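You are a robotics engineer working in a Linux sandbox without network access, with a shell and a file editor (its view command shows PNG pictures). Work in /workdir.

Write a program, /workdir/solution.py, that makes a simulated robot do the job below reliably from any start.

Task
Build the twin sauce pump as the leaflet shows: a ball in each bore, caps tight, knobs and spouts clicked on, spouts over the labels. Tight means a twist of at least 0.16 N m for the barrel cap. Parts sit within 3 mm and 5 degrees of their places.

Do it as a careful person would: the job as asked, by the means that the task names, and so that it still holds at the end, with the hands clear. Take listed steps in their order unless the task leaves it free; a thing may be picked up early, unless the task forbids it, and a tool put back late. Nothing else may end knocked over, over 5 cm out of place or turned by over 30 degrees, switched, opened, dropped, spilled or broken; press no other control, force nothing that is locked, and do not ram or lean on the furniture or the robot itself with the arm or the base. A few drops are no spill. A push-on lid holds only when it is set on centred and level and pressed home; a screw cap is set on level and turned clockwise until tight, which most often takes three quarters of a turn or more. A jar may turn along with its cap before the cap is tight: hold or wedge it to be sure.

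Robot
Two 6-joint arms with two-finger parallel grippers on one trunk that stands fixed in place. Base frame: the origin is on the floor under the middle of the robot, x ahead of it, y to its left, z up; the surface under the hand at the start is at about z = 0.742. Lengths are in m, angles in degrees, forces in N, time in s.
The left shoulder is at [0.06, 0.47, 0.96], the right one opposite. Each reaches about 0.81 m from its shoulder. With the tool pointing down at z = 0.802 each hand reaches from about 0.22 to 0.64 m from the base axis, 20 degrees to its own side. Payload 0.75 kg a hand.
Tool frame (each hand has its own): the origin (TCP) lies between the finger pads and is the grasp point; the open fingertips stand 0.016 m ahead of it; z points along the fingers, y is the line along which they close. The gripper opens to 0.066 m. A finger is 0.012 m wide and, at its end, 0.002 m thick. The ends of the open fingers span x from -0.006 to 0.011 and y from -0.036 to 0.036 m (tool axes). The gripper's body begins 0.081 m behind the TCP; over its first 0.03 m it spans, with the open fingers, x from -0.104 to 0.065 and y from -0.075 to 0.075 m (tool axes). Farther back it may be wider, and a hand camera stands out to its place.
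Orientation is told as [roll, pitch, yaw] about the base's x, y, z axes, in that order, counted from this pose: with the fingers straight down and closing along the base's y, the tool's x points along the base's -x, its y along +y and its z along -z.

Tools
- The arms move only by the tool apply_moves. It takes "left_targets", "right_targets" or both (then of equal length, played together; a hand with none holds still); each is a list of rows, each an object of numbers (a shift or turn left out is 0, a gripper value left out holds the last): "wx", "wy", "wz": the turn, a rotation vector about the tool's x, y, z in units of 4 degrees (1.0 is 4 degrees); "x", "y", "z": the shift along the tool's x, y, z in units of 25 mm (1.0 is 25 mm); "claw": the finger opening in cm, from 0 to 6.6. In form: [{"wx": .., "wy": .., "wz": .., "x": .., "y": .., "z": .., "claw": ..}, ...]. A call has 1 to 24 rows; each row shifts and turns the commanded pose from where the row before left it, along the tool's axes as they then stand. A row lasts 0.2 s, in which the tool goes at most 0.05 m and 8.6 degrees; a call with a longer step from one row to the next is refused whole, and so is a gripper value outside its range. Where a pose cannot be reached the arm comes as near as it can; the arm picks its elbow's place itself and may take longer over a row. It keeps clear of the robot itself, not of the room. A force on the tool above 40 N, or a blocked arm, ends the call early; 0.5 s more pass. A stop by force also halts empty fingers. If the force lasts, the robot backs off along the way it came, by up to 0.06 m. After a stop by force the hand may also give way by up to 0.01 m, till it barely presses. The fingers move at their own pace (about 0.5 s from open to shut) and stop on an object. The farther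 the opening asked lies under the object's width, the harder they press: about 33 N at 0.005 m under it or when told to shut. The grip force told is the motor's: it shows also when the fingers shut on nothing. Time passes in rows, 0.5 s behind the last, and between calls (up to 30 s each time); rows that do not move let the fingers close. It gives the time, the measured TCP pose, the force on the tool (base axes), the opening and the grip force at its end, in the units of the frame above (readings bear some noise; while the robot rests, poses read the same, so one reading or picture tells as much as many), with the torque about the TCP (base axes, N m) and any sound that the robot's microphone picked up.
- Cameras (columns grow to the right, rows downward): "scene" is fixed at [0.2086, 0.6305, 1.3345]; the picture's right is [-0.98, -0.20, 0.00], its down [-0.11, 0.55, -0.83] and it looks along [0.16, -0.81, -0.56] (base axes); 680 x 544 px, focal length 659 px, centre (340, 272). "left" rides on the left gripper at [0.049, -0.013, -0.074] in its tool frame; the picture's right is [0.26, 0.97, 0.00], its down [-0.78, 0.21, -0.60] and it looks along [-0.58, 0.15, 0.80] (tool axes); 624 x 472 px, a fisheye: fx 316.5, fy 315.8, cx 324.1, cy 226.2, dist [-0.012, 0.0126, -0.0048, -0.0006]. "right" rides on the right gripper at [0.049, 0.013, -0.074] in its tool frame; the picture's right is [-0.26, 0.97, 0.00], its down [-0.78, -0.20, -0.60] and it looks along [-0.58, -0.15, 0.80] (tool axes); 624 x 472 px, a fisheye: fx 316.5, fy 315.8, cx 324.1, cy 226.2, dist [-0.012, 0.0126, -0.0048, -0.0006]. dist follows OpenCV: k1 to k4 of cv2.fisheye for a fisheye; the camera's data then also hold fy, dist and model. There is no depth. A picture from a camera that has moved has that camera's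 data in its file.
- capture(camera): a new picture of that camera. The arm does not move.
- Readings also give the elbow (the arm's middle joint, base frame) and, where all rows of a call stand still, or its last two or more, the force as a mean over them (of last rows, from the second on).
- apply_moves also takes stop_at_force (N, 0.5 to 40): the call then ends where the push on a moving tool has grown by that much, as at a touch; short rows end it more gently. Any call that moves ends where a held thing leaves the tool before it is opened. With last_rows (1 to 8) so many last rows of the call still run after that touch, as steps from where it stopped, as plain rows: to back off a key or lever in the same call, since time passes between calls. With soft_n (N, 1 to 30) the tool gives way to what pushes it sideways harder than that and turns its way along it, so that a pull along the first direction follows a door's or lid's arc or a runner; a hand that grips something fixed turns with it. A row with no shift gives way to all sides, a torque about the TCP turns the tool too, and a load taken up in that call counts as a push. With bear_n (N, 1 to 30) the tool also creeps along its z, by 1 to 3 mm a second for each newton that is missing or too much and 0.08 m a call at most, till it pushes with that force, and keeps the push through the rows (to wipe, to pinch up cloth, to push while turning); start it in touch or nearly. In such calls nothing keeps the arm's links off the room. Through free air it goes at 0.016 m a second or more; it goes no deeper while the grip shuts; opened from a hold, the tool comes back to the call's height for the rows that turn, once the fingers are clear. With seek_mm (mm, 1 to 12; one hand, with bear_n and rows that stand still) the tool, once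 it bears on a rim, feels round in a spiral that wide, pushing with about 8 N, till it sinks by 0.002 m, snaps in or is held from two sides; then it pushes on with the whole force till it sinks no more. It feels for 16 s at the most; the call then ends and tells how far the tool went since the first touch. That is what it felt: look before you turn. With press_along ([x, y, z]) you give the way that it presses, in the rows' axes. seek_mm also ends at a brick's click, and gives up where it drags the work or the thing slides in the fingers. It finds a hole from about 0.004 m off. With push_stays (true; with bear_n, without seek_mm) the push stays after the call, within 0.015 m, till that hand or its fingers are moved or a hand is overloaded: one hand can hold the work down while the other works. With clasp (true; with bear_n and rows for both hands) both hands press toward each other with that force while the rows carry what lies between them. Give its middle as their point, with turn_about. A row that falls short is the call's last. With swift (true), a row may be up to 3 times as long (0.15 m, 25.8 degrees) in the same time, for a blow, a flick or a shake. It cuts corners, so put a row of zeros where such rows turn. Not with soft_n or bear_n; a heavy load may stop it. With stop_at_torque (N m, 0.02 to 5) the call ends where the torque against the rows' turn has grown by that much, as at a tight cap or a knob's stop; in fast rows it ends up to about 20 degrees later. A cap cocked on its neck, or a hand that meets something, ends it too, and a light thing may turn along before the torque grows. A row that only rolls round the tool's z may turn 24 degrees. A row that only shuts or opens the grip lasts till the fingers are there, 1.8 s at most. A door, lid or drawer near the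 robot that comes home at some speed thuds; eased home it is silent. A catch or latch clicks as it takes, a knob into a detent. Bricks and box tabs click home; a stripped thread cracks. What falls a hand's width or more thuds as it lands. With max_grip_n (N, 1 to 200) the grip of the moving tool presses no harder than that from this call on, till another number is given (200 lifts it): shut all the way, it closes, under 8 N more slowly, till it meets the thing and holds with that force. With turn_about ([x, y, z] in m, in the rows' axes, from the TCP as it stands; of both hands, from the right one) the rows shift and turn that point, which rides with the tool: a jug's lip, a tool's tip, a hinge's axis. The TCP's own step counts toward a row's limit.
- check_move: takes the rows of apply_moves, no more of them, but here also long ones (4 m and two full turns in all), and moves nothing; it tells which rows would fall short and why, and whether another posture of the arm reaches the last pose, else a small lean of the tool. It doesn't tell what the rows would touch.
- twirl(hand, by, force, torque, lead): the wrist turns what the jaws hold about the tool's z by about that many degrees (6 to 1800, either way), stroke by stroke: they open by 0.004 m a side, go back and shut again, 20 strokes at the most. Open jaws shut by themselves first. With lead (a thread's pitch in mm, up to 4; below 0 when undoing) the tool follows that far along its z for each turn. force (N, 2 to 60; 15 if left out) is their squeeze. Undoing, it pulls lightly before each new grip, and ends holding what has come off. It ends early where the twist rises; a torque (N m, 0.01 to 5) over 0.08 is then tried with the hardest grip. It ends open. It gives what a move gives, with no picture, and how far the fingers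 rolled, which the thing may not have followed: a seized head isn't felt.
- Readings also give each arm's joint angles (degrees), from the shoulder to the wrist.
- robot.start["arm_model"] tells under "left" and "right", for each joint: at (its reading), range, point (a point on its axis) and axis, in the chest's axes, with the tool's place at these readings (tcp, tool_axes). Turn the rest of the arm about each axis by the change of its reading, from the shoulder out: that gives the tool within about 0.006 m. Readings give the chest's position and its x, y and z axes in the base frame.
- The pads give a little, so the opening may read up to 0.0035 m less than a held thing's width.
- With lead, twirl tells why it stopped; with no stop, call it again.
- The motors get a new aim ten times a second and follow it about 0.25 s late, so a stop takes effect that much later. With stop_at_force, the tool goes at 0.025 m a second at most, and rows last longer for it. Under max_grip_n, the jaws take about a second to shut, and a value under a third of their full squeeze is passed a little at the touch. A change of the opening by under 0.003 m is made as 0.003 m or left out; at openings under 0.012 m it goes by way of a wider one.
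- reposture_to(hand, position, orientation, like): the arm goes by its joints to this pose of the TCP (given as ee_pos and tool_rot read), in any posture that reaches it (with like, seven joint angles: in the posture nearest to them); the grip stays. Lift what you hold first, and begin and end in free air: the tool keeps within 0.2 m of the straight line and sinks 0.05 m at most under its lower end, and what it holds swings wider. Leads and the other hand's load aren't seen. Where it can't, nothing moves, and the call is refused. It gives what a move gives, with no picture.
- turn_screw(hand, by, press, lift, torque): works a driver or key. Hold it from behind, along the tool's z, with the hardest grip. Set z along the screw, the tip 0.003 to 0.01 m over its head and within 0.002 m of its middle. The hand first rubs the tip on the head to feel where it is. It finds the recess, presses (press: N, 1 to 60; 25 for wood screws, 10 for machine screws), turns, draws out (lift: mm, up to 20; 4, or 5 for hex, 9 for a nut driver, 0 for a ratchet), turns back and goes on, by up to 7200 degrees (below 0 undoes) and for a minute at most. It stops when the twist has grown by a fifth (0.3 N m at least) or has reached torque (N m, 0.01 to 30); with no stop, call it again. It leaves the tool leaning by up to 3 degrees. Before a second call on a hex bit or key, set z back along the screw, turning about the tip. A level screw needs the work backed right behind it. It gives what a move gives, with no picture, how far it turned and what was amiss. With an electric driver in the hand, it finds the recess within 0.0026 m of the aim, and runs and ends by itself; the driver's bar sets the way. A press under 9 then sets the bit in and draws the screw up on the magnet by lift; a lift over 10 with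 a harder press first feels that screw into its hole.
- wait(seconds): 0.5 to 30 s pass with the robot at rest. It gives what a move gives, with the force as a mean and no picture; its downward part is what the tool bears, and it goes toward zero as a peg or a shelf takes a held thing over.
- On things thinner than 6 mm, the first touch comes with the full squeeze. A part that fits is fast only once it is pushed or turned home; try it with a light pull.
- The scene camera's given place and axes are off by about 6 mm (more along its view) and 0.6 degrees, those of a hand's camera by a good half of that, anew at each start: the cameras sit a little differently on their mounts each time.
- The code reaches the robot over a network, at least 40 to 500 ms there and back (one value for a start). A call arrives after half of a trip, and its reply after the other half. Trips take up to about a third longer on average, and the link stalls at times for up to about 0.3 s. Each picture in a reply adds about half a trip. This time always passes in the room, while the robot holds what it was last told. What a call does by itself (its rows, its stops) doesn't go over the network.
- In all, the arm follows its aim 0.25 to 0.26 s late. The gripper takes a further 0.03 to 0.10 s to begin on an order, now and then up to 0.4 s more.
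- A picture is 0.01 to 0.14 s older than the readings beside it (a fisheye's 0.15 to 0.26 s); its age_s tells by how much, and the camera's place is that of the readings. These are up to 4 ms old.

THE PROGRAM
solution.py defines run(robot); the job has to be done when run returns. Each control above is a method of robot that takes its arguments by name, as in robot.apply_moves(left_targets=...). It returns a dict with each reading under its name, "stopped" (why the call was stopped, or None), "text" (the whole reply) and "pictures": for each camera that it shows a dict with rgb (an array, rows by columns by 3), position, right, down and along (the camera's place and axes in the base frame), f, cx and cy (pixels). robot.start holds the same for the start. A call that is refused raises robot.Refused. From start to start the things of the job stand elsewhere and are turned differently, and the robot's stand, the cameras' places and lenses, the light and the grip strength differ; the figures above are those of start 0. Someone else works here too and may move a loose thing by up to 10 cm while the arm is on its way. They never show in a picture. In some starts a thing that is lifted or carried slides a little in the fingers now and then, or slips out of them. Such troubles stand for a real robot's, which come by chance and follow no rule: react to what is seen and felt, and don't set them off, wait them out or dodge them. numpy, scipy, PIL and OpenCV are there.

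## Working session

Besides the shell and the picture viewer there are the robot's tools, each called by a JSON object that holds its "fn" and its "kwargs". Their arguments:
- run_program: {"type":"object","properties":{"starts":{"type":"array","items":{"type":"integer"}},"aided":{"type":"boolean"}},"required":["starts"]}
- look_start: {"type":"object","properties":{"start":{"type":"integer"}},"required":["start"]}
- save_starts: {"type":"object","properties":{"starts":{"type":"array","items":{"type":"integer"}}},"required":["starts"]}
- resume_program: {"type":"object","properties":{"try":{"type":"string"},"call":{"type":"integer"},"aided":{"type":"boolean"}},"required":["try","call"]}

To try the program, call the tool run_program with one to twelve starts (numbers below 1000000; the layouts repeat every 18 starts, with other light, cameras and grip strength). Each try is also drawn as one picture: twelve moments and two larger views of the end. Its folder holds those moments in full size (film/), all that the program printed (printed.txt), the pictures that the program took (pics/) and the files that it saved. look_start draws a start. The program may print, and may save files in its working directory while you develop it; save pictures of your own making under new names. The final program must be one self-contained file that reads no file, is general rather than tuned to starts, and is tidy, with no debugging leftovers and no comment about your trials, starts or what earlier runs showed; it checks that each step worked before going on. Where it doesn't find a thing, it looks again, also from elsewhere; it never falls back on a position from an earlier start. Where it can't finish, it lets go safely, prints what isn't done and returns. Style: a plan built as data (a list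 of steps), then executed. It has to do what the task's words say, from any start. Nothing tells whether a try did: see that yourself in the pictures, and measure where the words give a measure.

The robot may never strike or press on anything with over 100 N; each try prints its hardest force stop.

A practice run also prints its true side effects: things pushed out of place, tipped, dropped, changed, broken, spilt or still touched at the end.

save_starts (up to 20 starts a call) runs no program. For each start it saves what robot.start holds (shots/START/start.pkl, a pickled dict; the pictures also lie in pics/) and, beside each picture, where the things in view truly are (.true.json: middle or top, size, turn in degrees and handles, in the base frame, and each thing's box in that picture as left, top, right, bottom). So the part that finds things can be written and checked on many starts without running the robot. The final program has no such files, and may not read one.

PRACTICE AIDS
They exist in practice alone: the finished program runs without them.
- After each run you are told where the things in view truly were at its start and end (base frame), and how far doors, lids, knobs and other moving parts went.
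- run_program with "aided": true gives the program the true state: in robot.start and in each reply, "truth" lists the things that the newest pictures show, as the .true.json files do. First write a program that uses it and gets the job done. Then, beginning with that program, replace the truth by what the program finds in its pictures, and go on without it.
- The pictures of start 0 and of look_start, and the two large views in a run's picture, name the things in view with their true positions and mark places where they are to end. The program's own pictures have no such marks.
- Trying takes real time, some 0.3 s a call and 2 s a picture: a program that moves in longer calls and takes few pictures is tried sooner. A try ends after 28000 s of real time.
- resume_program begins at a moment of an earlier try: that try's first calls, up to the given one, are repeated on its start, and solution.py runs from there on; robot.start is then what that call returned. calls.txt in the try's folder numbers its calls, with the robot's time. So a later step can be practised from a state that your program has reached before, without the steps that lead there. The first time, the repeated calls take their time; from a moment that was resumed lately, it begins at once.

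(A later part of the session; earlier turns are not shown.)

```bash
cd /workdir && cat src/d_vision.py src/d_z_search.py
```

```text
# ---------------------------------------------------------------------------------------------
# Pictures and the fitting of shapes to them
# ---------------------------------------------------------------------------------------------

class View:
    """A picture of a hand's fisheye camera, with the camera's pose in the station frame."""

    def __init__(self, picture, tool, mount, opening, joints=None):
        self.picture, self.joints = picture, joints
        self.rgb = np.ascontiguousarray(picture["rgb"])
        self.focal = np.array([picture["f"], picture["fy"]])
        self.centre = np.array([picture["cx"], picture["cy"]])
        self.lens = np.r_[np.asarray(picture["dist"])[::-1], 1]
        self.opening = opening
        self.locate(tool, mount)

    def locate(self, tool, mount):
        self.tool, self.camera = tool, tool @ mount
        self.eye = self.camera[:3, 3]
        clear = np.zeros(self.rgb.shape[:2], np.uint8)
        cv2.circle(clear, tuple(int(c) for c in self.centre), int(0.98 * self.focal[0]), 1, -1)
        for side in (-1, 1):
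            for corners in (FINGER_TIP + FINGER_SHANK, FINGER_SHANK + FINGER_ROOT):
                corners = finger(corners, self.opening, side)
                self.paint(clear, placed(tool, corners), 0)
        self.clear = cv2.erode(clear, np.ones((7, 7)), borderValue=0) > 0

    @property
    @lru_cache(maxsize=2)
    def smooth(self):
        return blurred(self.rgb.astype(np.float32) / 255, 0.8)

    @cached_property
    def grain(self):
        """The edges as vectors at twice their angle, spread over about 1.5 mm (in thousandths)."""
        across, down = (cv2.Sobel(np.sqrt(self.smooth + 0.02), -1, *order) / 8 for order in ((1, 0), (0, 1)))
        field = np.dstack([(across ** 2 - down ** 2).sum(2), (2 * across * down).sum(2)])
        field /= (across ** 2 + down ** 2).sum(2, keepdims=True) + 0.012 ** 2
        spread = np.clip(1.3 * MM * self.focal[0] / self.eye[2], 1, 3)
        return (1000 * np.hypot(1, spread / 2) * blurred(field, spread)).astype(np.int16)

    @cached_property
    def looks(self):
        """For each look of a part, how much each pixel has it (0 to 255)."""
        red, yellow = colours(self.rgb)
        grey = self.smooth.mean(2)
        small = cv2.resize(self.rgb, None, fx=0.25, fy=0.25, interpolation=cv2.INTER_AREA).mean(2).astype(np.uint8)
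        reach = int(np.clip(0.012 * self.focal[0] / self.eye[2], 8, 30))
        ground = cv2.resize(cv2.medianBlur(small, 2 * reach + 1), grey.shape[::-1]).astype(np.float32) / 255 + 0.02
        plain = ~(red | yellow)
        glare = self.smooth[..., :2].min(2) > 0.92
        pale = np.clip(0.35 + 4 * (self.smooth[..., 1] - self.smooth[..., 2]), 0, 1)
        detail = np.abs(grey - cv2.medianBlur(grey, 5)) + 0.5 * np.abs(grey - blurred(grey, 1.5))
        looks = {"red": red, "yellow": np.maximum(yellow, glare * pale),
                 "light": plain * np.clip((grey / ground - 1.1) / 0.4, 0, 1),
                 "dark": plain * np.clip((0.95 - grey / ground) / 0.25, 0, 1),
                 "shiny": np.clip((blurred(detail, 1.2) / np.sqrt(ground) - 0.008) / 0.03, 0, 1)}
        return {name: blurred((255.0 * look).astype(np.uint8), 0.8) for name, look in looks.items()}

    def has(self, look, pixels):
        """How much these pixels have a look (0 to 1)."""
        return sample(self.looks[look], pixels) / 255

    def paint(self, mask, corners, value):
        """Fills the picture of the convex body with these corners."""
        shares = np.linspace(0, 1, 9)[:, None, None, None]
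        pixels = self.project(shares * corners[:, None] + (1 - shares) * corners[None]).reshape(-1, 2)
        cv2.fillConvexPoly(mask, cv2.convexHull(np.round(pixels).astype(np.int32)), value)

    def project(self, points):
        local = (np.asarray(points) - self.eye) @ self.camera[:3, :3]
        radius = np.hypot(local[..., 0], local[..., 1]) + 1e-12
        off_axis = np.minimum(np.arctan2(radius, local[..., 2]), 1.5)
        bent = off_axis * np.polyval(self.lens, off_axis ** 2)
        return local[..., :2] * (bent / radius)[..., None] * self.focal + self.centre

    def shows(self, pixels):
        """Which pixels lie in the picture and beside the fingers."""
        height, width = self.clear.shape
        index = np.clip(np.round(pixels).astype(int), 0, [width - 1, height - 1])
        return self.clear[index[..., 1], index[..., 0]]

    def edges(self, pixels, normals, reach):
        """How far along each normal the nearest strong edge lies (pixels), and its strength."""
        steps = np.arange(-reach - 1, reach + 1.01, 0.5)
        line = pixels[:, None] + steps[:, None] * normals[:, None]
        sideways = (normals[:, ::-1] * [-1, 1])[:, None]
        profile = sum(sample(self.smooth, line + shift * sideways) for shift in (-1.5, 0, 1.5)) / 3
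        slope = np.linalg.norm(profile[:, 2:] - profile[:, :-2], axis=2)
        slope /= np.sqrt(profile[:, 1:-1].mean(2) + 0.05)
        inner = slope[:, 1:-1]
        peaks = (inner >= slope[:, :-2]) & (inner > slope[:, 2:])
        merit = np.sqrt(inner) * peaks * np.exp(-(steps[2:-2] / reach) ** 2)
        best, rows = merit.argmax(1), np.arange(len(pixels))
        before, top, after = (slope[rows, best + k] for k in range(3))
        offset = steps[best + 2] + 0.25 * (before - after) / np.minimum(before - 2 * top + after, -1e-9)
        return np.clip(offset, -reach, reach), top * peaks[rows, best]


def blurred(image, spread):
    return cv2.GaussianBlur(image, (0, 0), spread)


def sample(image, pixels):
    pixels = pixels.astype(np.float32)
    return cv2.remap(image, pixels[..., 0], pixels[..., 1], cv2.INTER_LINEAR, borderMode=cv2.BORDER_REPLICATE)


@dataclass
class Fit:
    pose: np.ndarray
    firmness: np.ndarray    # the inverse covariance of a step from the pose
    match: float            # the share of the visible outline that lies on an edge
    count: int              # how many points of the outline are visible


def visible_outline(shape, frame, view, others):
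    points, tangents = shape.outline(placed(inverse(frame), view.eye))
    world = placed(frame, points)
    _, sideways, ahead = placed(inverse(view.tool), world).T
    seen = view.shows(view.project(world)) | ((np.abs(sideways) < view.opening / 2 + 1.5 * MM) & (ahead < PAD[2]))
    for other, place in others:
        back = inverse(place)
        seen &= ~other.hides(placed(back, world), placed(back, view.eye), 0.7 * MM)
    return points[seen], tangents[seen]


def edge_errors(view, frame, points, tangents, reach):
    """The edges' offsets in pixels, their weights, and the offsets' change with a step of the pose."""
    world = placed(frame, points)
    pixels = view.project(world)
    slopes = np.stack([view.project(world + 1e-5 * axis) - pixels for axis in frame[:3, :3].T], -1) / 1e-5
    normals = unit(np.einsum("nij,nj->ni", slopes, tangents))[:, ::-1] * [-1, 1]
    offsets, strength = view.edges(pixels, normals, reach)
    pull = np.einsum("ni,nij->nj", normals, slopes)
    return offsets, np.clip((strength - 0.015) / 0.07, 0, 1), np.hstack([pull, np.cross(points, pull)])


def fit_outline(outline, guess, views, spread, reaches):
    """Moves the guess till the outline lies on edges. The spread says how far it is likely off."""
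    steps = np.diag(spread) if np.ndim(spread) == 1 else spread
    frame, prior = guess, np.linalg.inv(steps @ steps.T)
    firmness, match, count = prior, 0.0, 0
    for reach in reaches:
        visible = [(view, *outline(frame, view)) for view in views]
        found = [edge_errors(view, frame, points, tangents, reach) for view, points, tangents in visible if len(points)]
        if not found:
            return Fit(frame, prior, 0.0, 0)
        offsets, trust, slopes = (np.concatenate(column) for column in zip(*found))
        drift, step, scale = between(guess, frame), np.zeros(6), max(reach / 5, 0.45)
        for widen in (3, 2, 1, 1, 1):
            weights = trust / (1 + ((offsets - slopes @ step) / (scale * widen)) ** 2) / (2 * scale) ** 2
            firmness = prior + slopes.T @ (weights[:, None] * slopes)
            step = np.linalg.solve(firmness, slopes.T @ (weights * offsets) - prior @ drift)
        frame = frame @ nudge(step)
        match, count = np.mean((np.abs(offsets - slopes @ step) < 0.8) & (trust > 0.1)), len(offsets)
    return Fit(frame, firmness, match, count)


def fit_shape(shape, guess, views, spread, reaches=(6, 4, 3, 2), others=()):
    return fit_outline(lambda frame, view: visible_outline(shape, frame, view, others), guess, views, spread, reaches)


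def spread_of(shift_mm, turn_degrees):
    return np.r_[np.broadcast_to(shift_mm, 3) * MM, np.broadcast_to(turn_degrees, 3) * DEG]


def spread_about(frame, pivot, spread):
    """A spread that is given along and about the axes of a pivot, as steps of the frame."""
    pivot = inverse(frame) @ pivot
    axes = pivot[:3, :3]
    return np.block([[axes, np.cross(pivot[:3, 3], axes.T).T], [0 * axes, axes]]) * spread


def fit_fingers(pictures, mount):
    """Finds the open fingers, which stay in place in pictures taken from different poses."""
    blend = np.mean([picture["rgb"] for picture in pictures], axis=0).astype(np.uint8)
    view = View({**pictures[0], "rgb": blend}, pose(), mount, WIDEST)
    edges = [along(*finger(edge, WIDEST, side), 2 * MM) for edge in FINGER_EDGES for side in (-1, 1)]
    points, tangents = (np.vstack(column) for column in zip(*edges))
    grey = blurred(np.sqrt(view.smooth.mean(2)), 1.5)
    slope = np.dstack([cv2.Sobel(grey, -1, 1, 0), cv2.Sobel(grey, -1, 0, 1)])
    normals = unit(view.project(points + MM * tangents) - view.project(points))[:, ::-1] * [-1, 1]
    steps = np.arange(-11, 11.1, 1) * MM
    shifts = np.stack(np.meshgrid(steps, steps, steps), -1).reshape(-1, 3)
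    merits = np.sqrt(np.abs((sample(slope, view.project(points + shifts[:, None])) * normals).sum(2))).mean(1)
    fits = [fit_outline(lambda frame, view: (points, tangents), pose(shift), [view], spread_of(5, 0.4), (6, 4, 3, 2, 2))
            for shift in shifts[np.argsort(-merits)[:12]]]
    return max(fits, key=lambda fit: fit.match)


def colours(rgb):
    """Masks of the red and of the yellow pixels."""
    hue, saturation, value = np.moveaxis(cv2.cvtColor(rgb, cv2.COLOR_RGB2HSV), -1, 0)
    red = ((hue < 9) | (hue > 168)) & (saturation > 85) & (value > 60)
    yellow = (hue > 15) & (hue < 36) & (saturation > 85) & (value > 80)
    return red, yellow


def find_labels(view, centre, span, headings):
    """Searches round the centre for the pump's two labels; gives a merit and the pump's pose."""
    masks = [cv2.morphologyEx(mask.astype(np.uint8), cv2.MORPH_CLOSE, np.ones((5, 5))).astype(np.float32)
             for mask in colours(view.rgb)]
    cell = 2 * MM
    x, y = np.meshgrid(np.arange(-7, 8) * cell, np.arange(-48, 49) * cell, indexing="ij")
    inside = (np.abs(x) < 7.4 * MM) & (np.abs(y) > LABEL[2] * MM) & (np.abs(y) < LABEL[3] * MM)
    patterns = [(np.where(inside, 1, -0.7) * (side * y > 0) / inside.sum() * 2).astype(np.float32) for side in (1, -1)]
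    xs, ys = np.arange(-span, span, cell), np.arange(-span - 0.1, span + 0.1, cell)
    grid = np.stack(np.meshgrid(xs, ys, [0], indexing="ij"), -1)[:, :, 0]
    best = (0, None)
    for heading in headings:
        for height in (-12 * MM, 0, 12 * MM):
            plane = pose(centre + height * Z, turn(heading * Z))
            pixels = view.project(placed(plane, grid))
            red, yellow = (np.maximum(cv2.matchTemplate(sample(mask, pixels) * view.shows(pixels), pattern, cv2.TM_CCORR), 0)
                           for mask, pattern in zip(masks, patterns))
            merit = np.sqrt(red * yellow)
            i, j = np.unravel_index(merit.argmax(), merit.shape)
            if merit[i, j] > best[0]:
                middle = np.array([(LABEL[0] + LABEL[1]) / 2, 0, LABEL[4]]) * MM
                best = (merit[i, j], plane @ pose(grid[i + 7, j + 48] - middle))
    return best


# ---------------------------------------------------------------------------------------------
# Searching the table
# ---------------------------------------------------------------------------------------------

CELL = 2 * MM
GRID = np.stack(np.meshgrid(np.arange(-0.24, 0.33, CELL), np.arange(-0.35, 0.35, CELL), [0], indexing="ij"), -1)[:, :, 0]


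def worth(view, points):
    """How well a view shows these points: the closer and steeper, the better."""
    distance = np.linalg.norm(view.eye - points, axis=-1)
    return view.shows(view.project(points)) * (view.eye[2] - points[..., 2]) ** 2 / distance ** 3


def best_views(views, place, span, count):
    """The views that show all of a thing best."""
    points = place + span * np.array([X, -X, Y, -Y, 0 * Z])
    merits = [worth(view, points).min() * ~PUMP.hides(points, view.eye, 0).any() for view in views]
    return [views[k] for k in np.argsort(merits)[::-1][:count] if merits[k] > 0] or views[-1:]


def plan_view(views, look, height):
    """A map of the table that tells how much the views agree on a look at this height."""
    points = GRID + height * Z
    weights = [worth(view, points) for view in views]
    total = sum(weight * view.has(look, view.project(points)) for view, weight in zip(views, weights))
    return (total / (sum(weights) + 1e-9)).astype(np.float32)


def likely_places(kind, views, free, count):
    """The places within the free cells where something of the kind's look and size stands out."""
    evidence = plan_view(views, kind.look, min(0.7 * kind.height, 17 * MM))
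    evidence -= np.maximum(np.median(evidence, 0, keepdims=True), np.median(evidence, 1, keepdims=True))
    evidence = np.maximum(evidence, 0) * free
    radius = int(kind.width / 2 / CELL) + 1
    distance = np.hypot(*np.mgrid[-radius - 4:radius + 5, -radius - 4:radius + 5])
    inner, outer = distance < radius, (distance > radius + 1) & (distance < radius + 4.5)
    merit = blurred(cv2.filter2D(evidence, -1, inner / inner.sum() - outer / outer.sum()), 1) * free
    peaks = (merit == cv2.dilate(merit, np.uint8(distance < radius + 3))) & (merit > 0.02)
    return GRID[peaks][np.argsort(-merit[peaks])[:count]]


def likeness(kind, frame, shifts, view):
    """How much the picture looks like the part at the pose, for each of the shifts; nan where it is hidden."""
    eye = placed(inverse(frame), view.eye)
    middle = placed(frame, kind.shape.middle)
    offsets = (view.project(middle + shifts) - view.project(middle))[:, None]
    on, beside = (view.project(placed(frame, points)) + offsets for points in kind.shape.patches(eye))
    seen = view.shows(on)
    inside = (view.has(kind.look, on) * seen).sum(1) / (seen.sum(1) + 1e-9)
    if kind is KNOB:        # its flat top may mirror the lamp
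        inside = np.minimum(2 * inside, 1)
    open_beside = view.shows(beside)
    outside = (view.has(kind.look, beside) * open_beside).sum(1) / (open_beside.sum(1) + 1e-9)
    if kind.look == "shiny":
        merit = inside - outside
    else:
        points, tangents = kind.shape.outline(eye)
        pixels = view.project(placed(frame, points))
        u, v = unit(view.project(placed(frame, points + 1e-4 * tangents)) - pixels).T
        edges = (sample(view.grain, pixels + offsets) * np.c_[v ** 2 - u ** 2, -2 * u * v]).sum(2).mean(1) / 1000
        merit = np.sqrt(np.maximum(edges, 0) * np.maximum(inside - 0.6 * outside, 0))
    return np.where(seen.mean(1) > 0.7, merit, np.nan)


def locate(kind, guesses, views, reach, spacing, count=1):
    """The poses that look most like the part, within a level reach of the guesses, with their likeness."""
    ticks = np.arange(-round(reach / spacing), round(reach / spacing) + 1) * spacing
    shifts = np.stack(np.meshgrid(ticks, ticks, [0]), -1).reshape(-1, 3)
    found = []
    for guess in guesses:
        merits = np.array([likeness(kind, guess, shifts, view) for view in views])
        merit = np.nansum(merits, 0) / np.maximum(np.isfinite(merits).sum(0), 0.7 * len(views))
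        peaks = np.flatnonzero(merit == cv2.dilate(merit.reshape(len(ticks), -1), np.ones((5, 5))).ravel())
        found += [(merit[k], pose(shifts[k]) @ guess) for k in peaks[np.argsort(-merit[peaks])[:count]]]
    return sorted(found, key=lambda entry: -entry[0])[:count]


def ball_in_bore(view, bore, rim_height, rim_radius):
    """Whether a picture from above shows a ball, dark with glints. An empty bore's bottom is evenly bright."""
    def brightness(height, radii):
        points = np.vstack([around(placed(bore, height * Z), Z, radius, 0.7 * MM)[0] for radius in radii])
        return sample(view.smooth, view.project(points)[None]).mean(2)

    bottom = brightness(PLATE_TOP * MM, np.arange(0.8, 3.5, 0.8) * MM)
    return bool(np.quantile(bottom, 0.25) < min(0.72 * np.median(brightness(rim_height, [rim_radius])), 0.8 * bottom.max()))


def find_leaflet(views):
    """The least and the greatest y of the leaflet, by the step in brightness along its foot."""
    ys = np.arange(-0.33, 0.33, CELL)
    rows = [np.stack([np.full_like(ys, x), ys, np.full_like(ys, z)], 1)
            for x, z in ((LEAFLET_FOOT + 7 * MM, 6 * MM), (LEAFLET_FOOT + 10 * MM, 11 * MM))]
    points = np.stack(rows)
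    weights = [worth(view, points) for view in views]
    total = sum(weight * sample(view.smooth, view.project(points)).mean(2) for view, weight in zip(views, weights))
    grey = (total / (sum(weights) + 1e-9)).mean(0)
    rise = np.convolve(grey, [1] * 6 + [-1] * 6, "same")
    span = round(LEAFLET_WIDTH / CELL)
    first = 6 + np.argmax((rise[:-span] - rise[span:])[6:-6])
    return ys[first] - CELL / 2, ys[first + span] - CELL / 2
```

```bash
cd /workdir && cat src/e_arm.py src/f_room.py
```

```text
# ---------------------------------------------------------------------------------------------
# The arms
# ---------------------------------------------------------------------------------------------

# Joints: waist, shoulder, elbow, forearm roll, wrist pitch, wrist roll.
DEAD_BAND = np.array([0.12, 0.72, 0.3, 0.06, 0.08, 0.08]) * DEG     # how far a moving joint trails
STIFFNESS = np.array([43, 265, 227, 10.4, 37, 10.4])                 # N m per radian
LOWEST_JOINTS = np.array([-150, -60, 22, -110, 15, -165]) * DEG
HIGHEST_JOINTS = np.array([150, 77.5, 155, 110, 120, 165]) * DEG
LONGEST_REACH = 0.59                                                 # from the shoulder to the wrist
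# How far the joint zeros, the arm's stand, the camera's mount and the fingers are likely off.
ERROR_SPREAD = np.r_[np.array([15, 0.3, 0.4, 4, 3, 5]) * DEG, spread_of((500, 500, 10), (0.5, 0.5, 0.01)),
                     spread_of(4, 0.4), np.array([1, 1, 0.5]) * MM]
NO_ERRORS = np.r_[np.zeros(8), -TABLE_HEIGHT, np.zeros(12)]


class Arm:
    """One arm. 'Read' poses are those of the motors; all others are true poses in the station frame."""

    def __init__(self, robot, name):
        self.robot, self.name, self.side = robot, name, 1 if name == "left" else -1
        start = robot.start
        model = start["arm_model"][name]
        shoulder, elbow, wrist = (np.array(model["point"][k]) for k in (1, 3, 5))
        self.shoulder = shoulder + start["chest position"]
        self.lengths = [np.linalg.norm(a - b) for a, b in ((shoulder, elbow), (elbow, wrist), (wrist, model["tcp"]))]
        self.errors = NO_ERRORS.copy()
        self.sightings, self.fingers = [], None
        self.note(start)
        self.aim = self.read            # the pose that the motors were last told
        self.wish = self.joints         # the joint angles that were meant by it
        self.bias, self.lead = np.zeros((2, 6))         # added to them against sag and friction
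        self.force, self.bearing = 0, HOLD              # how hard a point of the hand presses down
        self.load = None                # the pose of the held part in the tool frame
        self.snapped = False
        self.first_picture = picture = start["pictures"][name]
        axes = Rotation.from_matrix(np.stack([picture[k] for k in ("right", "down", "along")], 1)).as_matrix()
        self.nominal_mount = inverse(self.read) @ pose(picture["position"], axes)

    # Kinematics

    def links(self, joints):
        """The frames of the six joints and of the tool, by the motors."""
        frames, frame = [], pose(self.shoulder)
        for value, axis, length in zip(joints, (Z, Y, Y, Z, Y, Z), (0, *self.lengths[:2], 0, 0, self.lengths[2])):
            frame = frame @ spun(value * axis)
            frames.append(frame)
            frame = frame @ pose(length * Z)
        return frames + [frame]

    def solve(self, frame):
        """The joint angles of a read pose."""
        upper, fore, hand = self.lengths
        wrist = frame[:3, 3] - hand * frame[:3, 2] - self.shoulder
        waist = np.arctan2(wrist[1], wrist[0])
        elbow = np.arccos(np.clip((wrist @ wrist - upper ** 2 - fore ** 2) / (2 * upper * fore), -1, 1))
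        shoulder = angle(Z, wrist) - np.arctan2(fore * np.sin(elbow), upper + fore * np.cos(elbow))
        rest = (turn(waist * Z) @ turn((shoulder + elbow) * Y)).T @ frame[:3, :3]
        return np.array([waist, shoulder, elbow, np.arctan2(rest[1, 2], rest[0, 2]),
                         np.arccos(np.clip(rest[2, 2], -1, 1)), np.arctan2(rest[2, 1], -rest[2, 0])])

    def tool_at(self, joints, errors=None):
        errors = self.errors if errors is None else errors
        return nudge(errors[6:12]) @ self.links(joints + errors[:6])[-1] @ pose(errors[18:])

    def mount(self, errors=None):
        return nudge((self.errors if errors is None else errors)[12:18]) @ self.nominal_mount

    def joints_for(self, tool):
        return wrapped(self.solve(inverse(nudge(self.errors[6:12])) @ tool @ pose(-self.errors[18:])) - self.errors[:6])

    def slack(self, tool):
        """How far the joints stay from their limits at this pose; below 0 it is out of reach."""
        joints = self.joints_for(tool)
        return min((joints - LOWEST_JOINTS).min(), (HIGHEST_JOINTS - joints).min())

    def jacobian(self, joints, point):
        """How a point of the hand shifts and turns with each joint."""
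        frames = nudge(self.errors[6:12]) @ self.links(joints + self.errors[:6])
        axes = np.array([frame[:3, k] for frame, k in zip(frames, (2, 1, 1, 2, 1, 2))])
        arms = placed(self.tool_at(joints), point) - frames[:6, :3, 3]
        return np.vstack([np.cross(axes, arms).T, axes.T])

    @property
    def tool(self):
        return self.tool_at(self.joints)

    @property
    def base(self):
        return placed(nudge(self.errors[6:12]), self.shoulder)

    def heading(self, place):
        """The direction from the shoulder to a place."""
        return np.arctan2(place[1] - self.base[1], place[0] - self.base[0])

    def calibrate(self):
        """Fits the arm's errors to its sightings of the pump and of its own fingers."""
        def whiten(fit, floor):
            return np.linalg.cholesky(np.linalg.inv(np.linalg.inv(fit.firmness) + np.diag(floor ** 2))).T

        weights = [whiten(fit, spread_of(0.25, 0.05)) for _, _, fit in self.sightings]
        finger_weight = whiten(self.fingers, spread_of(0.15, 0.1))

        def misfit(errors):
            rows = [(errors - NO_ERRORS) / ERROR_SPREAD, finger_weight @ between(self.fingers.pose, nudge(-errors[12:18]))]
            for (joints, camera, fit), weight in zip(self.sightings, weights):
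                seen = camera @ inverse(self.tool_at(joints, errors) @ self.mount(errors))
                rows.append(weight @ between(fit.pose, seen))
            return np.concatenate(rows)

        result = least_squares(misfit, self.errors, x_scale=ERROR_SPREAD / 10, loss="soft_l1")
        self.errors = result.x
        return np.linalg.norm(result.fun[len(NO_ERRORS) + 6:].reshape(-1, 6), axis=1)

    # Talking to the robot

    def note(self, reply):
        axes = Rotation.from_euler("xyz", reply[self.name + "_tool_rot"], degrees=True).as_matrix()
        self.read = pose(reply[self.name + "_ee_pos"], axes @ np.diag([-1, 1, -1]))
        self.joints = self.solve(self.read)
        self.opening = reply[self.name + "_grip_width"]
        self.torque = reply[self.name + "_wrist_torque"][2]     # against a clockwise turn

    def send(self, path, opening=None, rest=2, **options):
        """Commands a path of joint angles."""
        rows, frame = [], self.aim
        for joints in path:
            goal = self.links(joints)[-1]
            step = between(frame, goal)
            count = int(max(np.linalg.norm(step[:3]) / 0.045, np.linalg.norm(step[3:]) / (8.2 * DEG))) + 1
            for left in range(count, 0, -1):
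                step = between(frame, goal) / left
                rows.append(dict(zip(("x", "y", "z", "wx", "wy", "wz"), np.r_[step[:3] / 0.025, step[3:] / (4 * DEG)].tolist())))
                frame = frame @ nudge(step)
        rows += [{"x": 0.0} for _ in range(rest)]
        if opening is not None:
            rows[0]["claw"] = float(np.clip(opening, 0, WIDEST) * 100)
        for first in range(0, len(rows), 24):
            reply = self.robot.apply_moves(**{self.name + "_targets": rows[first:first + 24]}, **options)
            self.note(reply)
            self.snapped |= "snap" in str(reply.get("heard"))
            if reply["stopped"] or "out of reach" in reply["text"]:
                self.aim, self.wish = self.read, self.joints
                self.bias, self.lead, self.force = np.zeros(6), np.zeros(6), 0
                if len(path) or reply["stopped"]:
                    raise Trouble(f"the {self.name} arm was stopped: {reply['stopped'] or 'out of reach'}")
                return
        self.aim = frame

    def look(self):
        picture = self.robot.capture(camera=self.name)["pictures"][self.name]
        return View(picture, self.tool, self.mount(), self.opening, self.joints)

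    # Moving

    def push(self):
        """How far the soft joints are told beyond the wish, so that they press."""
        return self.jacobian(self.wish, self.bearing)[2] * -self.force / STIFFNESS

    def follow(self, path, **options):
        """Goes through these joint angles, leading each joint by its dead band."""
        commands = []
        for joints in path:
            self.lead = np.clip(self.lead + 6 * (joints - self.wish), -DEAD_BAND, DEAD_BAND)
            self.wish = joints
            commands.append(joints + self.bias + self.lead + self.push())
        self.send(commands, **options)

    def travel(self, path, **options):
        """A move through free air: what the joints fall short by is made up for in the next one."""
        self.follow(path, **options)
        self.bias = self.bias + 0.7 * (self.wish - self.joints)

    def swing(self, start, end):
        """Joint angles, one set a row, that lead from one set to another with the wrist on a straight line."""
        wrists = [self.links(joints)[4][:3, 3] for joints in (start, end)]
        count = int(max(np.linalg.norm(wrists[1] - wrists[0]) / 0.03, np.abs(end - start).max() / (6 * DEG))) + 1
        path = []
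        for share in np.linspace(0, 1, count + 1)[1:]:
            wrist = wrists[0] + share * (wrists[1] - wrists[0])
            path.append(np.r_[self.solve(pose(wrist + self.lengths[2] * Z))[:3], (start + share * (end - start))[3:]])
        return path

    def lifted(self, joints, level):
        """The joint angles with the wrist raised to a level, and drawn in as far as that needs."""
        tool = self.tool_at(joints)
        wrist = tool[:3, 3] - self.lengths[2] * tool[:3, 2] - self.base
        height = max(wrist[2], level - self.base[2])
        scale = min(1, np.sqrt(max(LONGEST_REACH ** 2 - height ** 2, 0.01)) / np.hypot(*wrist[:2]))
        shifted = pose(np.r_[wrist[:2] * scale, height] - wrist) @ tool
        return np.clip(self.joints_for(shifted), LOWEST_JOINTS, HIGHEST_JOINTS)

    def facing(self, target, distance, heading, lean, roll=0.0):
        """The tool pose from which the camera sees a target just beyond the fingertips."""
        eye = self.mount()[:3, 3]
        sight = unit(np.array([0, 0, 0.1]) - eye)
        tool = pointing(target, heading, lean, roll)
        return tool @ pose(-eye - distance * sight)

    def line(self, goal, pace):
        """Joint angles, one set a row, that lead straight to a pose."""
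        start = self.tool_at(self.wish)
        step = between(start, goal)
        count = int(max(np.linalg.norm(step[:3]) / pace, np.linalg.norm(step[3:]) / (5 * DEG))) + 1
        return [self.joints_for(start @ nudge(step * k / count)) for k in range(1, count + 1)]

    def glide(self, goal, pace=8 * MM):
        self.follow(self.line(goal, pace), rest=1)

    def height(self, point):
        return placed(self.tool, point)[2]

    def rise(self, point, level):
        """Lifts a point of the hand straight up to a level, or as far as the arm reaches."""
        for _ in range(2):
            start, missing = self.tool_at(self.wish), level - self.height(point)
            lifts = [lift for lift in np.arange(missing, 4 * MM, -5 * MM) if self.slack(raised(start, lift)) > -5 * DEG]
            if lifts:
                self.glide(raised(start, lifts[0]))

    def steer(self, goal, point):
        """Has the wrist, which has little friction, take out what a point of the hand is off sideways."""
        weights, tool = np.r_[1, 1, 0, [0.02] * 3], self.tool
        miss = np.r_[placed(goal, point) - placed(tool, point), Rotation.from_matrix(goal[:3, :3] @ tool[:3, :3].T).as_rotvec()]
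        slopes = self.jacobian(self.joints, point)[:, 3:] * weights[:, None]
        self.bias[3:] += 0.7 * np.linalg.lstsq(slopes, miss * weights, rcond=None)[0]

    def lower(self, goal, point, pace, patience, play=0.0, steered=True):
        """Goes down over a pose till a point of the hand truly is at its height there.

        Tells whether it got there. It gives up where the hand falls behind by more than its patience;
        till the hand first moves, the play of the joints is allowed for too.
        """
        level = placed(goal, point)[2]
        above, owed, sinking = placed(self.tool_at(self.wish), point)[2] - level, -play, not play
        while self.height(point) > level + 0.8 * MM:
            before = self.height(point)
            step = min(pace, before - level + 0.3 * MM + abs(owed) / 3, (before - level) / 2 + 2 * MM)
            if steered and sinking:
                self.steer(goal, point)
            above -= step
            self.glide(raised(goal, above))
            behind = step - 2 * (before - self.height(point))
            sinking = behind < 0
            owed = max(0, owed + behind) if sinking else owed + behind
            if owed > patience:
                self.glide(raised(goal, above + owed))
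                return False
        return True

    def approach(self, goal, point, pace=15 * MM):
        """Comes down to a pose through free air."""
        self.glide(raised(goal, placed(self.tool_at(self.wish), point)[2] - placed(goal, point)[2]))
        if not self.lower(goal, point, pace, 10 * MM, play=8 * MM):
            raise Trouble(f"something is in the {self.name} hand's way")

    def bear(self, point, force):
        """From now on, presses a point of the hand down on what it rests on with this force (N)."""
        meant = self.tool_at(self.wish)
        self.wish = self.joints_for(raised(meant, self.height(point) - placed(meant, point)[2]))
        self.force, self.bearing = force, point
        self.lead = DEAD_BAND * np.tanh(2 * self.push() / DEAD_BAND)
        start, end = self.solve(self.aim), self.wish + self.bias + self.lead + self.push()
        self.send([start + share * (end - start) for share in (1 / 3, 2 / 3, 1)])

    def swivel(self, point, by, sink=0.0):
        """Turns the hand about the vertical through one of its points."""
        start = raised(self.tool_at(self.wish), -sink)
        self.glide(swivelled(start, point, by))

    def jaws(self, opening, force=200):
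        self.send([], opening=opening, rest=4, max_grip_n=force)

# ---------------------------------------------------------------------------------------------
# Keeping clear of things
# ---------------------------------------------------------------------------------------------

def box_skin(x0, x1, y0, y1, z0, z1):
    """Points on the faces of a box that is given in mm."""
    ticks = [np.linspace(a, b, int((b - a) / 11) + 2) for a, b in ((x0, x1), (y0, y1), (z0, z1))]
    points = np.stack(np.meshgrid(*ticks), -1).reshape(-1, 3)
    return points[((points == [x0, y0, z0]) | (points == [x1, y1, z1])).any(1)] * MM


def finger_skin():
    tip, shank = np.array(FINGER_TIP), np.array(FINGER_SHANK)
    levels = [tip + share * (shank - tip) for share in np.linspace(0, 1, 9)] + [np.array(FINGER_ROOT[:4])]
    return np.vstack([level[::2] + share * (level[1::2] - level[::2]) for level in levels for share in np.linspace(0, 1, 5)])


# The fingers' rail, the camera, the motor, the housing opposite the camera, and the wrist.
HAND_SKIN = np.vstack([box_skin(-19, 19, -75, 75, -96, -71), box_skin(19, 63, -22, 22, -92, -72),
                       box_skin(-42, 20, -25, 25, -131, -84), box_skin(-105, -42, -25, 25, -135, -91),
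                       box_skin(-30, 30, -30, 30, -185, -131), box_skin(-38, 38, -38, 38, -235, -185)])
FINGER_SKIN = finger_skin()


def fingers_at(tool, opening):
    return placed(tool, np.vstack([finger(FINGER_SKIN, opening, side) for side in (-1, 1)]))


class Room:
    """What the hands must keep clear of: the table, the leaflet, posts and blocks."""

    def __init__(self, posts=(), blocks=(), leaflet=None):
        self.posts = np.array(posts).reshape(-1, 4)         # x, y, radius, top
        self.blocks = np.array(blocks).reshape(-1, 5)       # x, y, half length, half width, top
        self.leaflet = leaflet                              # the least and the greatest y that it covers

    def gaps(self, points):
        """For each point, about its distance from the nearest thing that stands on the table."""
        x, y, z = points.T[:, :, None]
        posts = self.posts[self.posts[:, 3] > z.min() - 0.04].T
        blocks = self.blocks.T
        sideways = np.hstack([np.hypot(x - posts[0], y - posts[1]) - posts[2],
                              np.maximum(np.abs(x - blocks[0]) - blocks[2], np.abs(y - blocks[1]) - blocks[3])])
        gaps = np.maximum(sideways, z - np.r_[posts[3], blocks[4]]).min(1, initial=1)
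        if self.leaflet is None:
            return gaps
        before = (LEAFLET_FOOT - x) * np.cos(LEAFLET_LEAN) + z * np.sin(LEAFLET_LEAN)
        return np.minimum(gaps, np.max([before, self.leaflet[0] - y, y - self.leaflet[1], z - LEAFLET_TOP], axis=0)[:, 0])

    def summit(self, place, reach):
        """The height of the highest post within reach of a place."""
        near = np.hypot(*(self.posts[:, :2] - place[:2]).T) < self.posts[:, 2] + reach
        return self.posts[near, 3].max(initial=0)

    def clearance(self, tool, opening):
        """The room left round the hand; its body counts as a little larger than it is."""
        body = placed(tool, HAND_SKIN)
        return min(min(self.gaps(body).min(), body[:, 2].min()) - 4 * MM, self.gaps(fingers_at(tool, opening)).min())

    def route(self, arm, goal, load=None):
        """A path of joint angles to the goal; the load is given as points in the tool frame."""
        def room_at(tool):
            carried = placed(tool, PAD[None] if load is None else load)
            return min(self.clearance(tool, arm.opening), self.gaps(carried).min(), carried[:, 2].min() - 22 * MM)

        def wanted(tool):
            return min(26 * MM, *(room - 3 * MM + 0.25 * np.linalg.norm(tool[:3, 3] - place) for room, place in ends))

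        start, end = arm.wish, arm.joints_for(goal)
        ends = [(room_at(tool), tool[:3, 3]) for tool in (arm.tool_at(start), goal)]
        best = (-np.inf, None)
        for level in (0, *np.arange(0.28, 0.56, 0.03)):
            stops = [start, arm.lifted(start, level), arm.lifted(end, level), end] if level else [start, end]
            path = [joints for a, b in zip(stops, stops[1:]) if np.abs(a - b).max() > 1e-3 for joints in arm.swing(a, b)]
            tools = [arm.tool_at(joints) for joints in path + [(a + b) / 2 for a, b in zip([start] + path, path)]]
            spare = min((room_at(tool) - wanted(tool) for tool in tools), default=0)
            if spare >= 0:
                return path or [end]
            best = max(best, (spare, path), key=lambda pair: pair[0])
        if best[0] < -15 * MM:
            raise Trouble(f"the {arm.name} arm has no free way")
        return best[1]
```

```bash
cd /workdir && cat src/g_grips.py
```

```text
# ---------------------------------------------------------------------------------------------
# Choosing how to hold a part and where to put it down on the way
# ---------------------------------------------------------------------------------------------

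HEADINGS = np.arange(0, 360, 15) * DEG
SUMS = np.add.outer(range(len(HEADINGS)), range(len(HEADINGS))) % len(HEADINGS)
LEANS = np.array([0, 10, -10, 18, -18, 26, -26, 33, -33, 40, -40, 46, 52]) * DEG
OVER = 36 * MM              # the pads look at a part from this far above its top
RELAY_COST = 4              # what it counts to put a part down and take it anew
TIPPING_TILT = 54 * DEG     # from here a loosely held part can be rolled onto its foot


@dataclass(eq=False)
class Part:
    kind: Kind
    pose: np.ndarray
    tumbled: bool = False       # it may lie in any way
    sure: bool = False          # two searches have found it at this place
    built: bool = False

    @property
    def place(self):
        return placed(self.pose, self.kind.grip * Z)

    @property
    def middle(self):
        return placed(self.pose, self.kind.shape.middle)

    @property
    def tilt(self):
        return angle(self.pose[:3, 2], Z)

    @property
    def lying(self):
        return self.tilt > 25 * DEG

    @property
    def top(self):
        return placed(self.pose, self.kind.shape.skin)[:, 2].max()


@dataclass
class Move:
    """A way for an arm to take a part and to bring it to a pose."""
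    cost: float
    arm: Arm = None
    taking: np.ndarray = None       # the tool's poses
    setting: np.ndarray = None


def cheapest(moves):
    return min(moves, key=lambda move: move.cost, default=Move(np.inf))


def gape(kind, beside=6 * MM):
    return min(kind.width + 2 * beside * (0.7 if kind is BALL else 1), WIDEST)


def strain(lean, cant=0.0):
    """What it counts to lean the hand along its heading, and to cant it sideways."""
    return (lean / (24 * DEG)) ** 2 + (cant / (12 * DEG)) ** 2


def effort(arm, room, kind, tool, rise):
    """How awkward it is to hold a part at a tool pose and to rise from there; inf if it is impossible."""
    joints = arm.joints_for(tool)
    slack = min(arm.slack(tool), arm.slack(raised(tool, rise)))
    if slack < 0 or fingers_at(tool, gape(kind))[:, 2].min() < -1 * MM:
        return np.inf
    clearance = min(room.clearance(tool, gape(kind)), room.clearance(raised(tool, rise), gape(kind, 15 * MM)) - 2 * MM)
    if clearance < -6 * MM:
        return np.inf
    shortfalls = (12 - clearance / MM) / 6, (3 - clearance / MM) / 1.5, (12 - slack / DEG) / 12, (52 - joints[2] / DEG) / 16
    return np.square(np.maximum(shortfalls, 0)).sum() + np.abs(joints[[3, 5]]) @ [0.3, 0.1]


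class Site:
    """A place to take a part from or to bring it to. Its frame lies where the pads hold the part."""

    def __init__(self, room, kind, frame, rise, part=None):
        self.room, self.kind, self.frame, self.rise, self.part = room, kind, frame, rise, part
        cants = [0, 11, -11] if kind is BALL else [0, 14, -14, 20, -20, 26, -26] if part and part.lying else [0]
        self.slants = sorted(((lean, cant * DEG) for lean in LEANS for cant in cants), key=lambda slant: strain(*slant))
        self.known = {}

    @classmethod
    def of(cls, room, part, rise=0):
        axis = part.pose[:3, 2]
        axes = turn(np.arctan2(-axis[1], -axis[0]) * Z) if part.lying else part.pose[:3, :3]
        return cls(room, part.kind, pose(part.place, axes), max(rise, part.top + OVER - part.place[2]), part)

    @classmethod
    def finest(cls, room, part, arms):
        """The site of a loose part. Where a round one is hard to get at, the headings in between are tried too."""
        site = cls.of(room, part)
        if part.kind is SPOUT or part.lying or site.easiest(arms).cost < RELAY_COST:
            return site
        others = [cls.of(room, replace(part, pose=part.pose @ spun(share * HEADINGS[1] * Z))) for share in (1 / 3, 2 / 3)]
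        return min([site] + others, key=lambda site: site.easiest(arms).cost)

    def tool(self, index, lean, cant=0.0):
        slanted = spun(HEADINGS[index % len(HEADINGS)] * Z) @ spun(cant * X) @ pointing(np.zeros(3), 0, lean)
        return self.frame @ slanted @ pose(-HOLD)

    def misfit(self, tool):
        """0 where the jaws meet the part squarely on its round sides and pass it freely on their way down."""
        if self.part is None or (self.kind is not SPOUT and not self.part.lying):
            return 0
        if abs(tool[:3, 1] @ self.part.pose[:3, 2]) > np.sin(6.5 * DEG):
            return np.inf
        swept = np.vstack([fingers_at(raised(tool, lift), gape(self.kind, 5.5 * MM)) for lift in np.arange(0, 40, 5) * MM])
        gap = self.kind.shape.gap(placed(inverse(self.part.pose), swept))
        return max(3 - gap / (1.5 * MM), 0) ** 2 if gap > 1 * MM else np.inf

    def efforts(self, arm, lean, cant=0.0):
        """The effort of a grip with this slant, for each heading."""
        if (arm, lean, cant) not in self.known:
            tools = [self.tool(k, lean, cant) for k in range(len(HEADINGS))]
            efforts = [effort(arm, self.room, self.kind, tool, self.rise) for tool in tools]
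            self.known[arm, lean, cant] = np.array([cost + self.misfit(tool) if cost < np.inf else cost
                                                    for tool, cost in zip(tools, efforts)])
        return self.known[arm, lean, cant]

    def easiest(self, arms):
        """The easiest grip."""
        best = Move(np.inf)
        for slant in self.slants:
            for arm in arms:
                if strain(*slant) < best.cost:
                    efforts = self.efforts(arm, *slant)
                    best = cheapest([best, Move(strain(*slant) + efforts.min(), arm, self.tool(efforts.argmin(), *slant))])
        return best


def carries(arms, start, end, turns=range(len(HEADINGS)), bound=np.inf):
    """The easiest way from one site to another for each turn about the vertical, as far as it matters."""
    moves = [Move(np.inf)] * len(HEADINGS)
    for slant in start.slants:
        for arm in arms:
            limit = min(bound, RELAY_COST / 4 + min(moves[k].cost for k in turns)) - strain(*slant)
            if limit <= 0 or start.efforts(arm, *slant).min() >= limit:
                continue
            costs = strain(*slant) + start.efforts(arm, *slant)[:, None] + end.efforts(arm, *slant)[SUMS]
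            for k in turns:
                first = costs[:, k].argmin()
                if costs[first, k] < moves[k].cost:
                    moves[k] = Move(costs[first, k], arm, start.tool(first, *slant), end.tool(first + k, *slant))
    return moves


def direct(arms, start, end):
    """The easiest way from one site to another in one grip. A ball may be turned over on the way."""
    if start.kind is BALL:
        grips = [(start.easiest([arm]), end.easiest([arm])) for arm in arms]
        return cheapest(replace(first, cost=first.cost + last.cost, setting=last.taking) for first, last in grips)
    return cheapest(carries(arms, start, end, [0]) if start.kind is SPOUT else carries(arms, start, end))


def relay(arms, start, spots, onward):
    """The first leg of the easiest way by one of the spots; onward gives a spot's cost for each turn."""
    best = Move(np.inf)
    for spot in spots:
        moves = carries(arms, start, spot, bound=best.cost - RELAY_COST)
        if cheapest(moves).cost < np.inf:
            best = cheapest([best] + [replace(move, cost=move.cost + RELAY_COST + rest) for move, rest in zip(moves, onward(spot))])
    return best


def onward_to(arms, end):
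    def costs(spot):
        moves = carries(arms, spot, end)
        return [moves[-k].cost if end.kind is SPOUT else cheapest(moves).cost for k in range(len(HEADINGS))]
    return costs


def righting(arms, start, spots, onward):
    """The easiest way to take a lying part and to put it down tipped up far enough. Its turn there is chance."""
    tilt = start.part.tilt
    change, moves = min(tilt, np.clip(tilt - TIPPING_TILT, 60 * DEG, 90 * DEG)), {spot: Move(np.inf) for spot in spots}
    for first, sign in ((0, 1), (len(HEADINGS) // 2, -1)):
        for lean in LEANS[np.abs(LEANS - sign * change / 2) < 16 * DEG]:
            other = lean - sign * change
            for arm in arms:
                taking = start.efforts(arm, lean)[first] + ((lean + other) / (20 * DEG)) ** 2
                for spot in spots:
                    if taking < moves[spot].cost:
                        costs = taking + spot.efforts(arm, other)
                        move = Move(costs.min(), arm, start.tool(first, lean), spot.tool(costs.argmin(), other))
                        moves[spot] = cheapest([moves[spot], move])
    best = Move(np.inf)
    for spot in sorted(spots, key=lambda spot: moves[spot].cost):
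        if moves[spot].cost < best.cost:
            best = cheapest([best, replace(moves[spot], cost=moves[spot].cost + np.minimum(onward(spot), 8).mean())])
    return best


def onward_to_righting(arms):
    return lambda spot: np.min([spot.efforts(arm, 40 * DEG) for arm in arms], axis=0) + 3


def longest_stroke(arms, site):
    """The arm, the lean and the headings (as indices, clockwise) with which a cap is best turned."""
    best = (np.inf, None, 0, [])
    for lean in LEANS:
        for arm in arms:
            if strain(lean) >= best[0]:
                continue
            efforts = site.efforts(arm, lean)
            joints = [arm.joints_for(site.tool(k, lean)) for k in range(len(HEADINGS))]
            for first in np.flatnonzero(efforts < np.inf):
                stroke = [first]
                while len(stroke) < 22:
                    here, following = stroke[-1], (stroke[-1] - 1) % len(HEADINGS)
                    if efforts[following] == np.inf or np.abs(joints[following] - joints[here]).max() > 40 * DEG:
                        break
                    stroke.append(following)
                    cost = strain(lean) + efforts[stroke].max() + 16 / (len(stroke) - 1)
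                    if cost < best[0]:
                        best = (cost, arm, lean, list(stroke))
    return best[1:]
```

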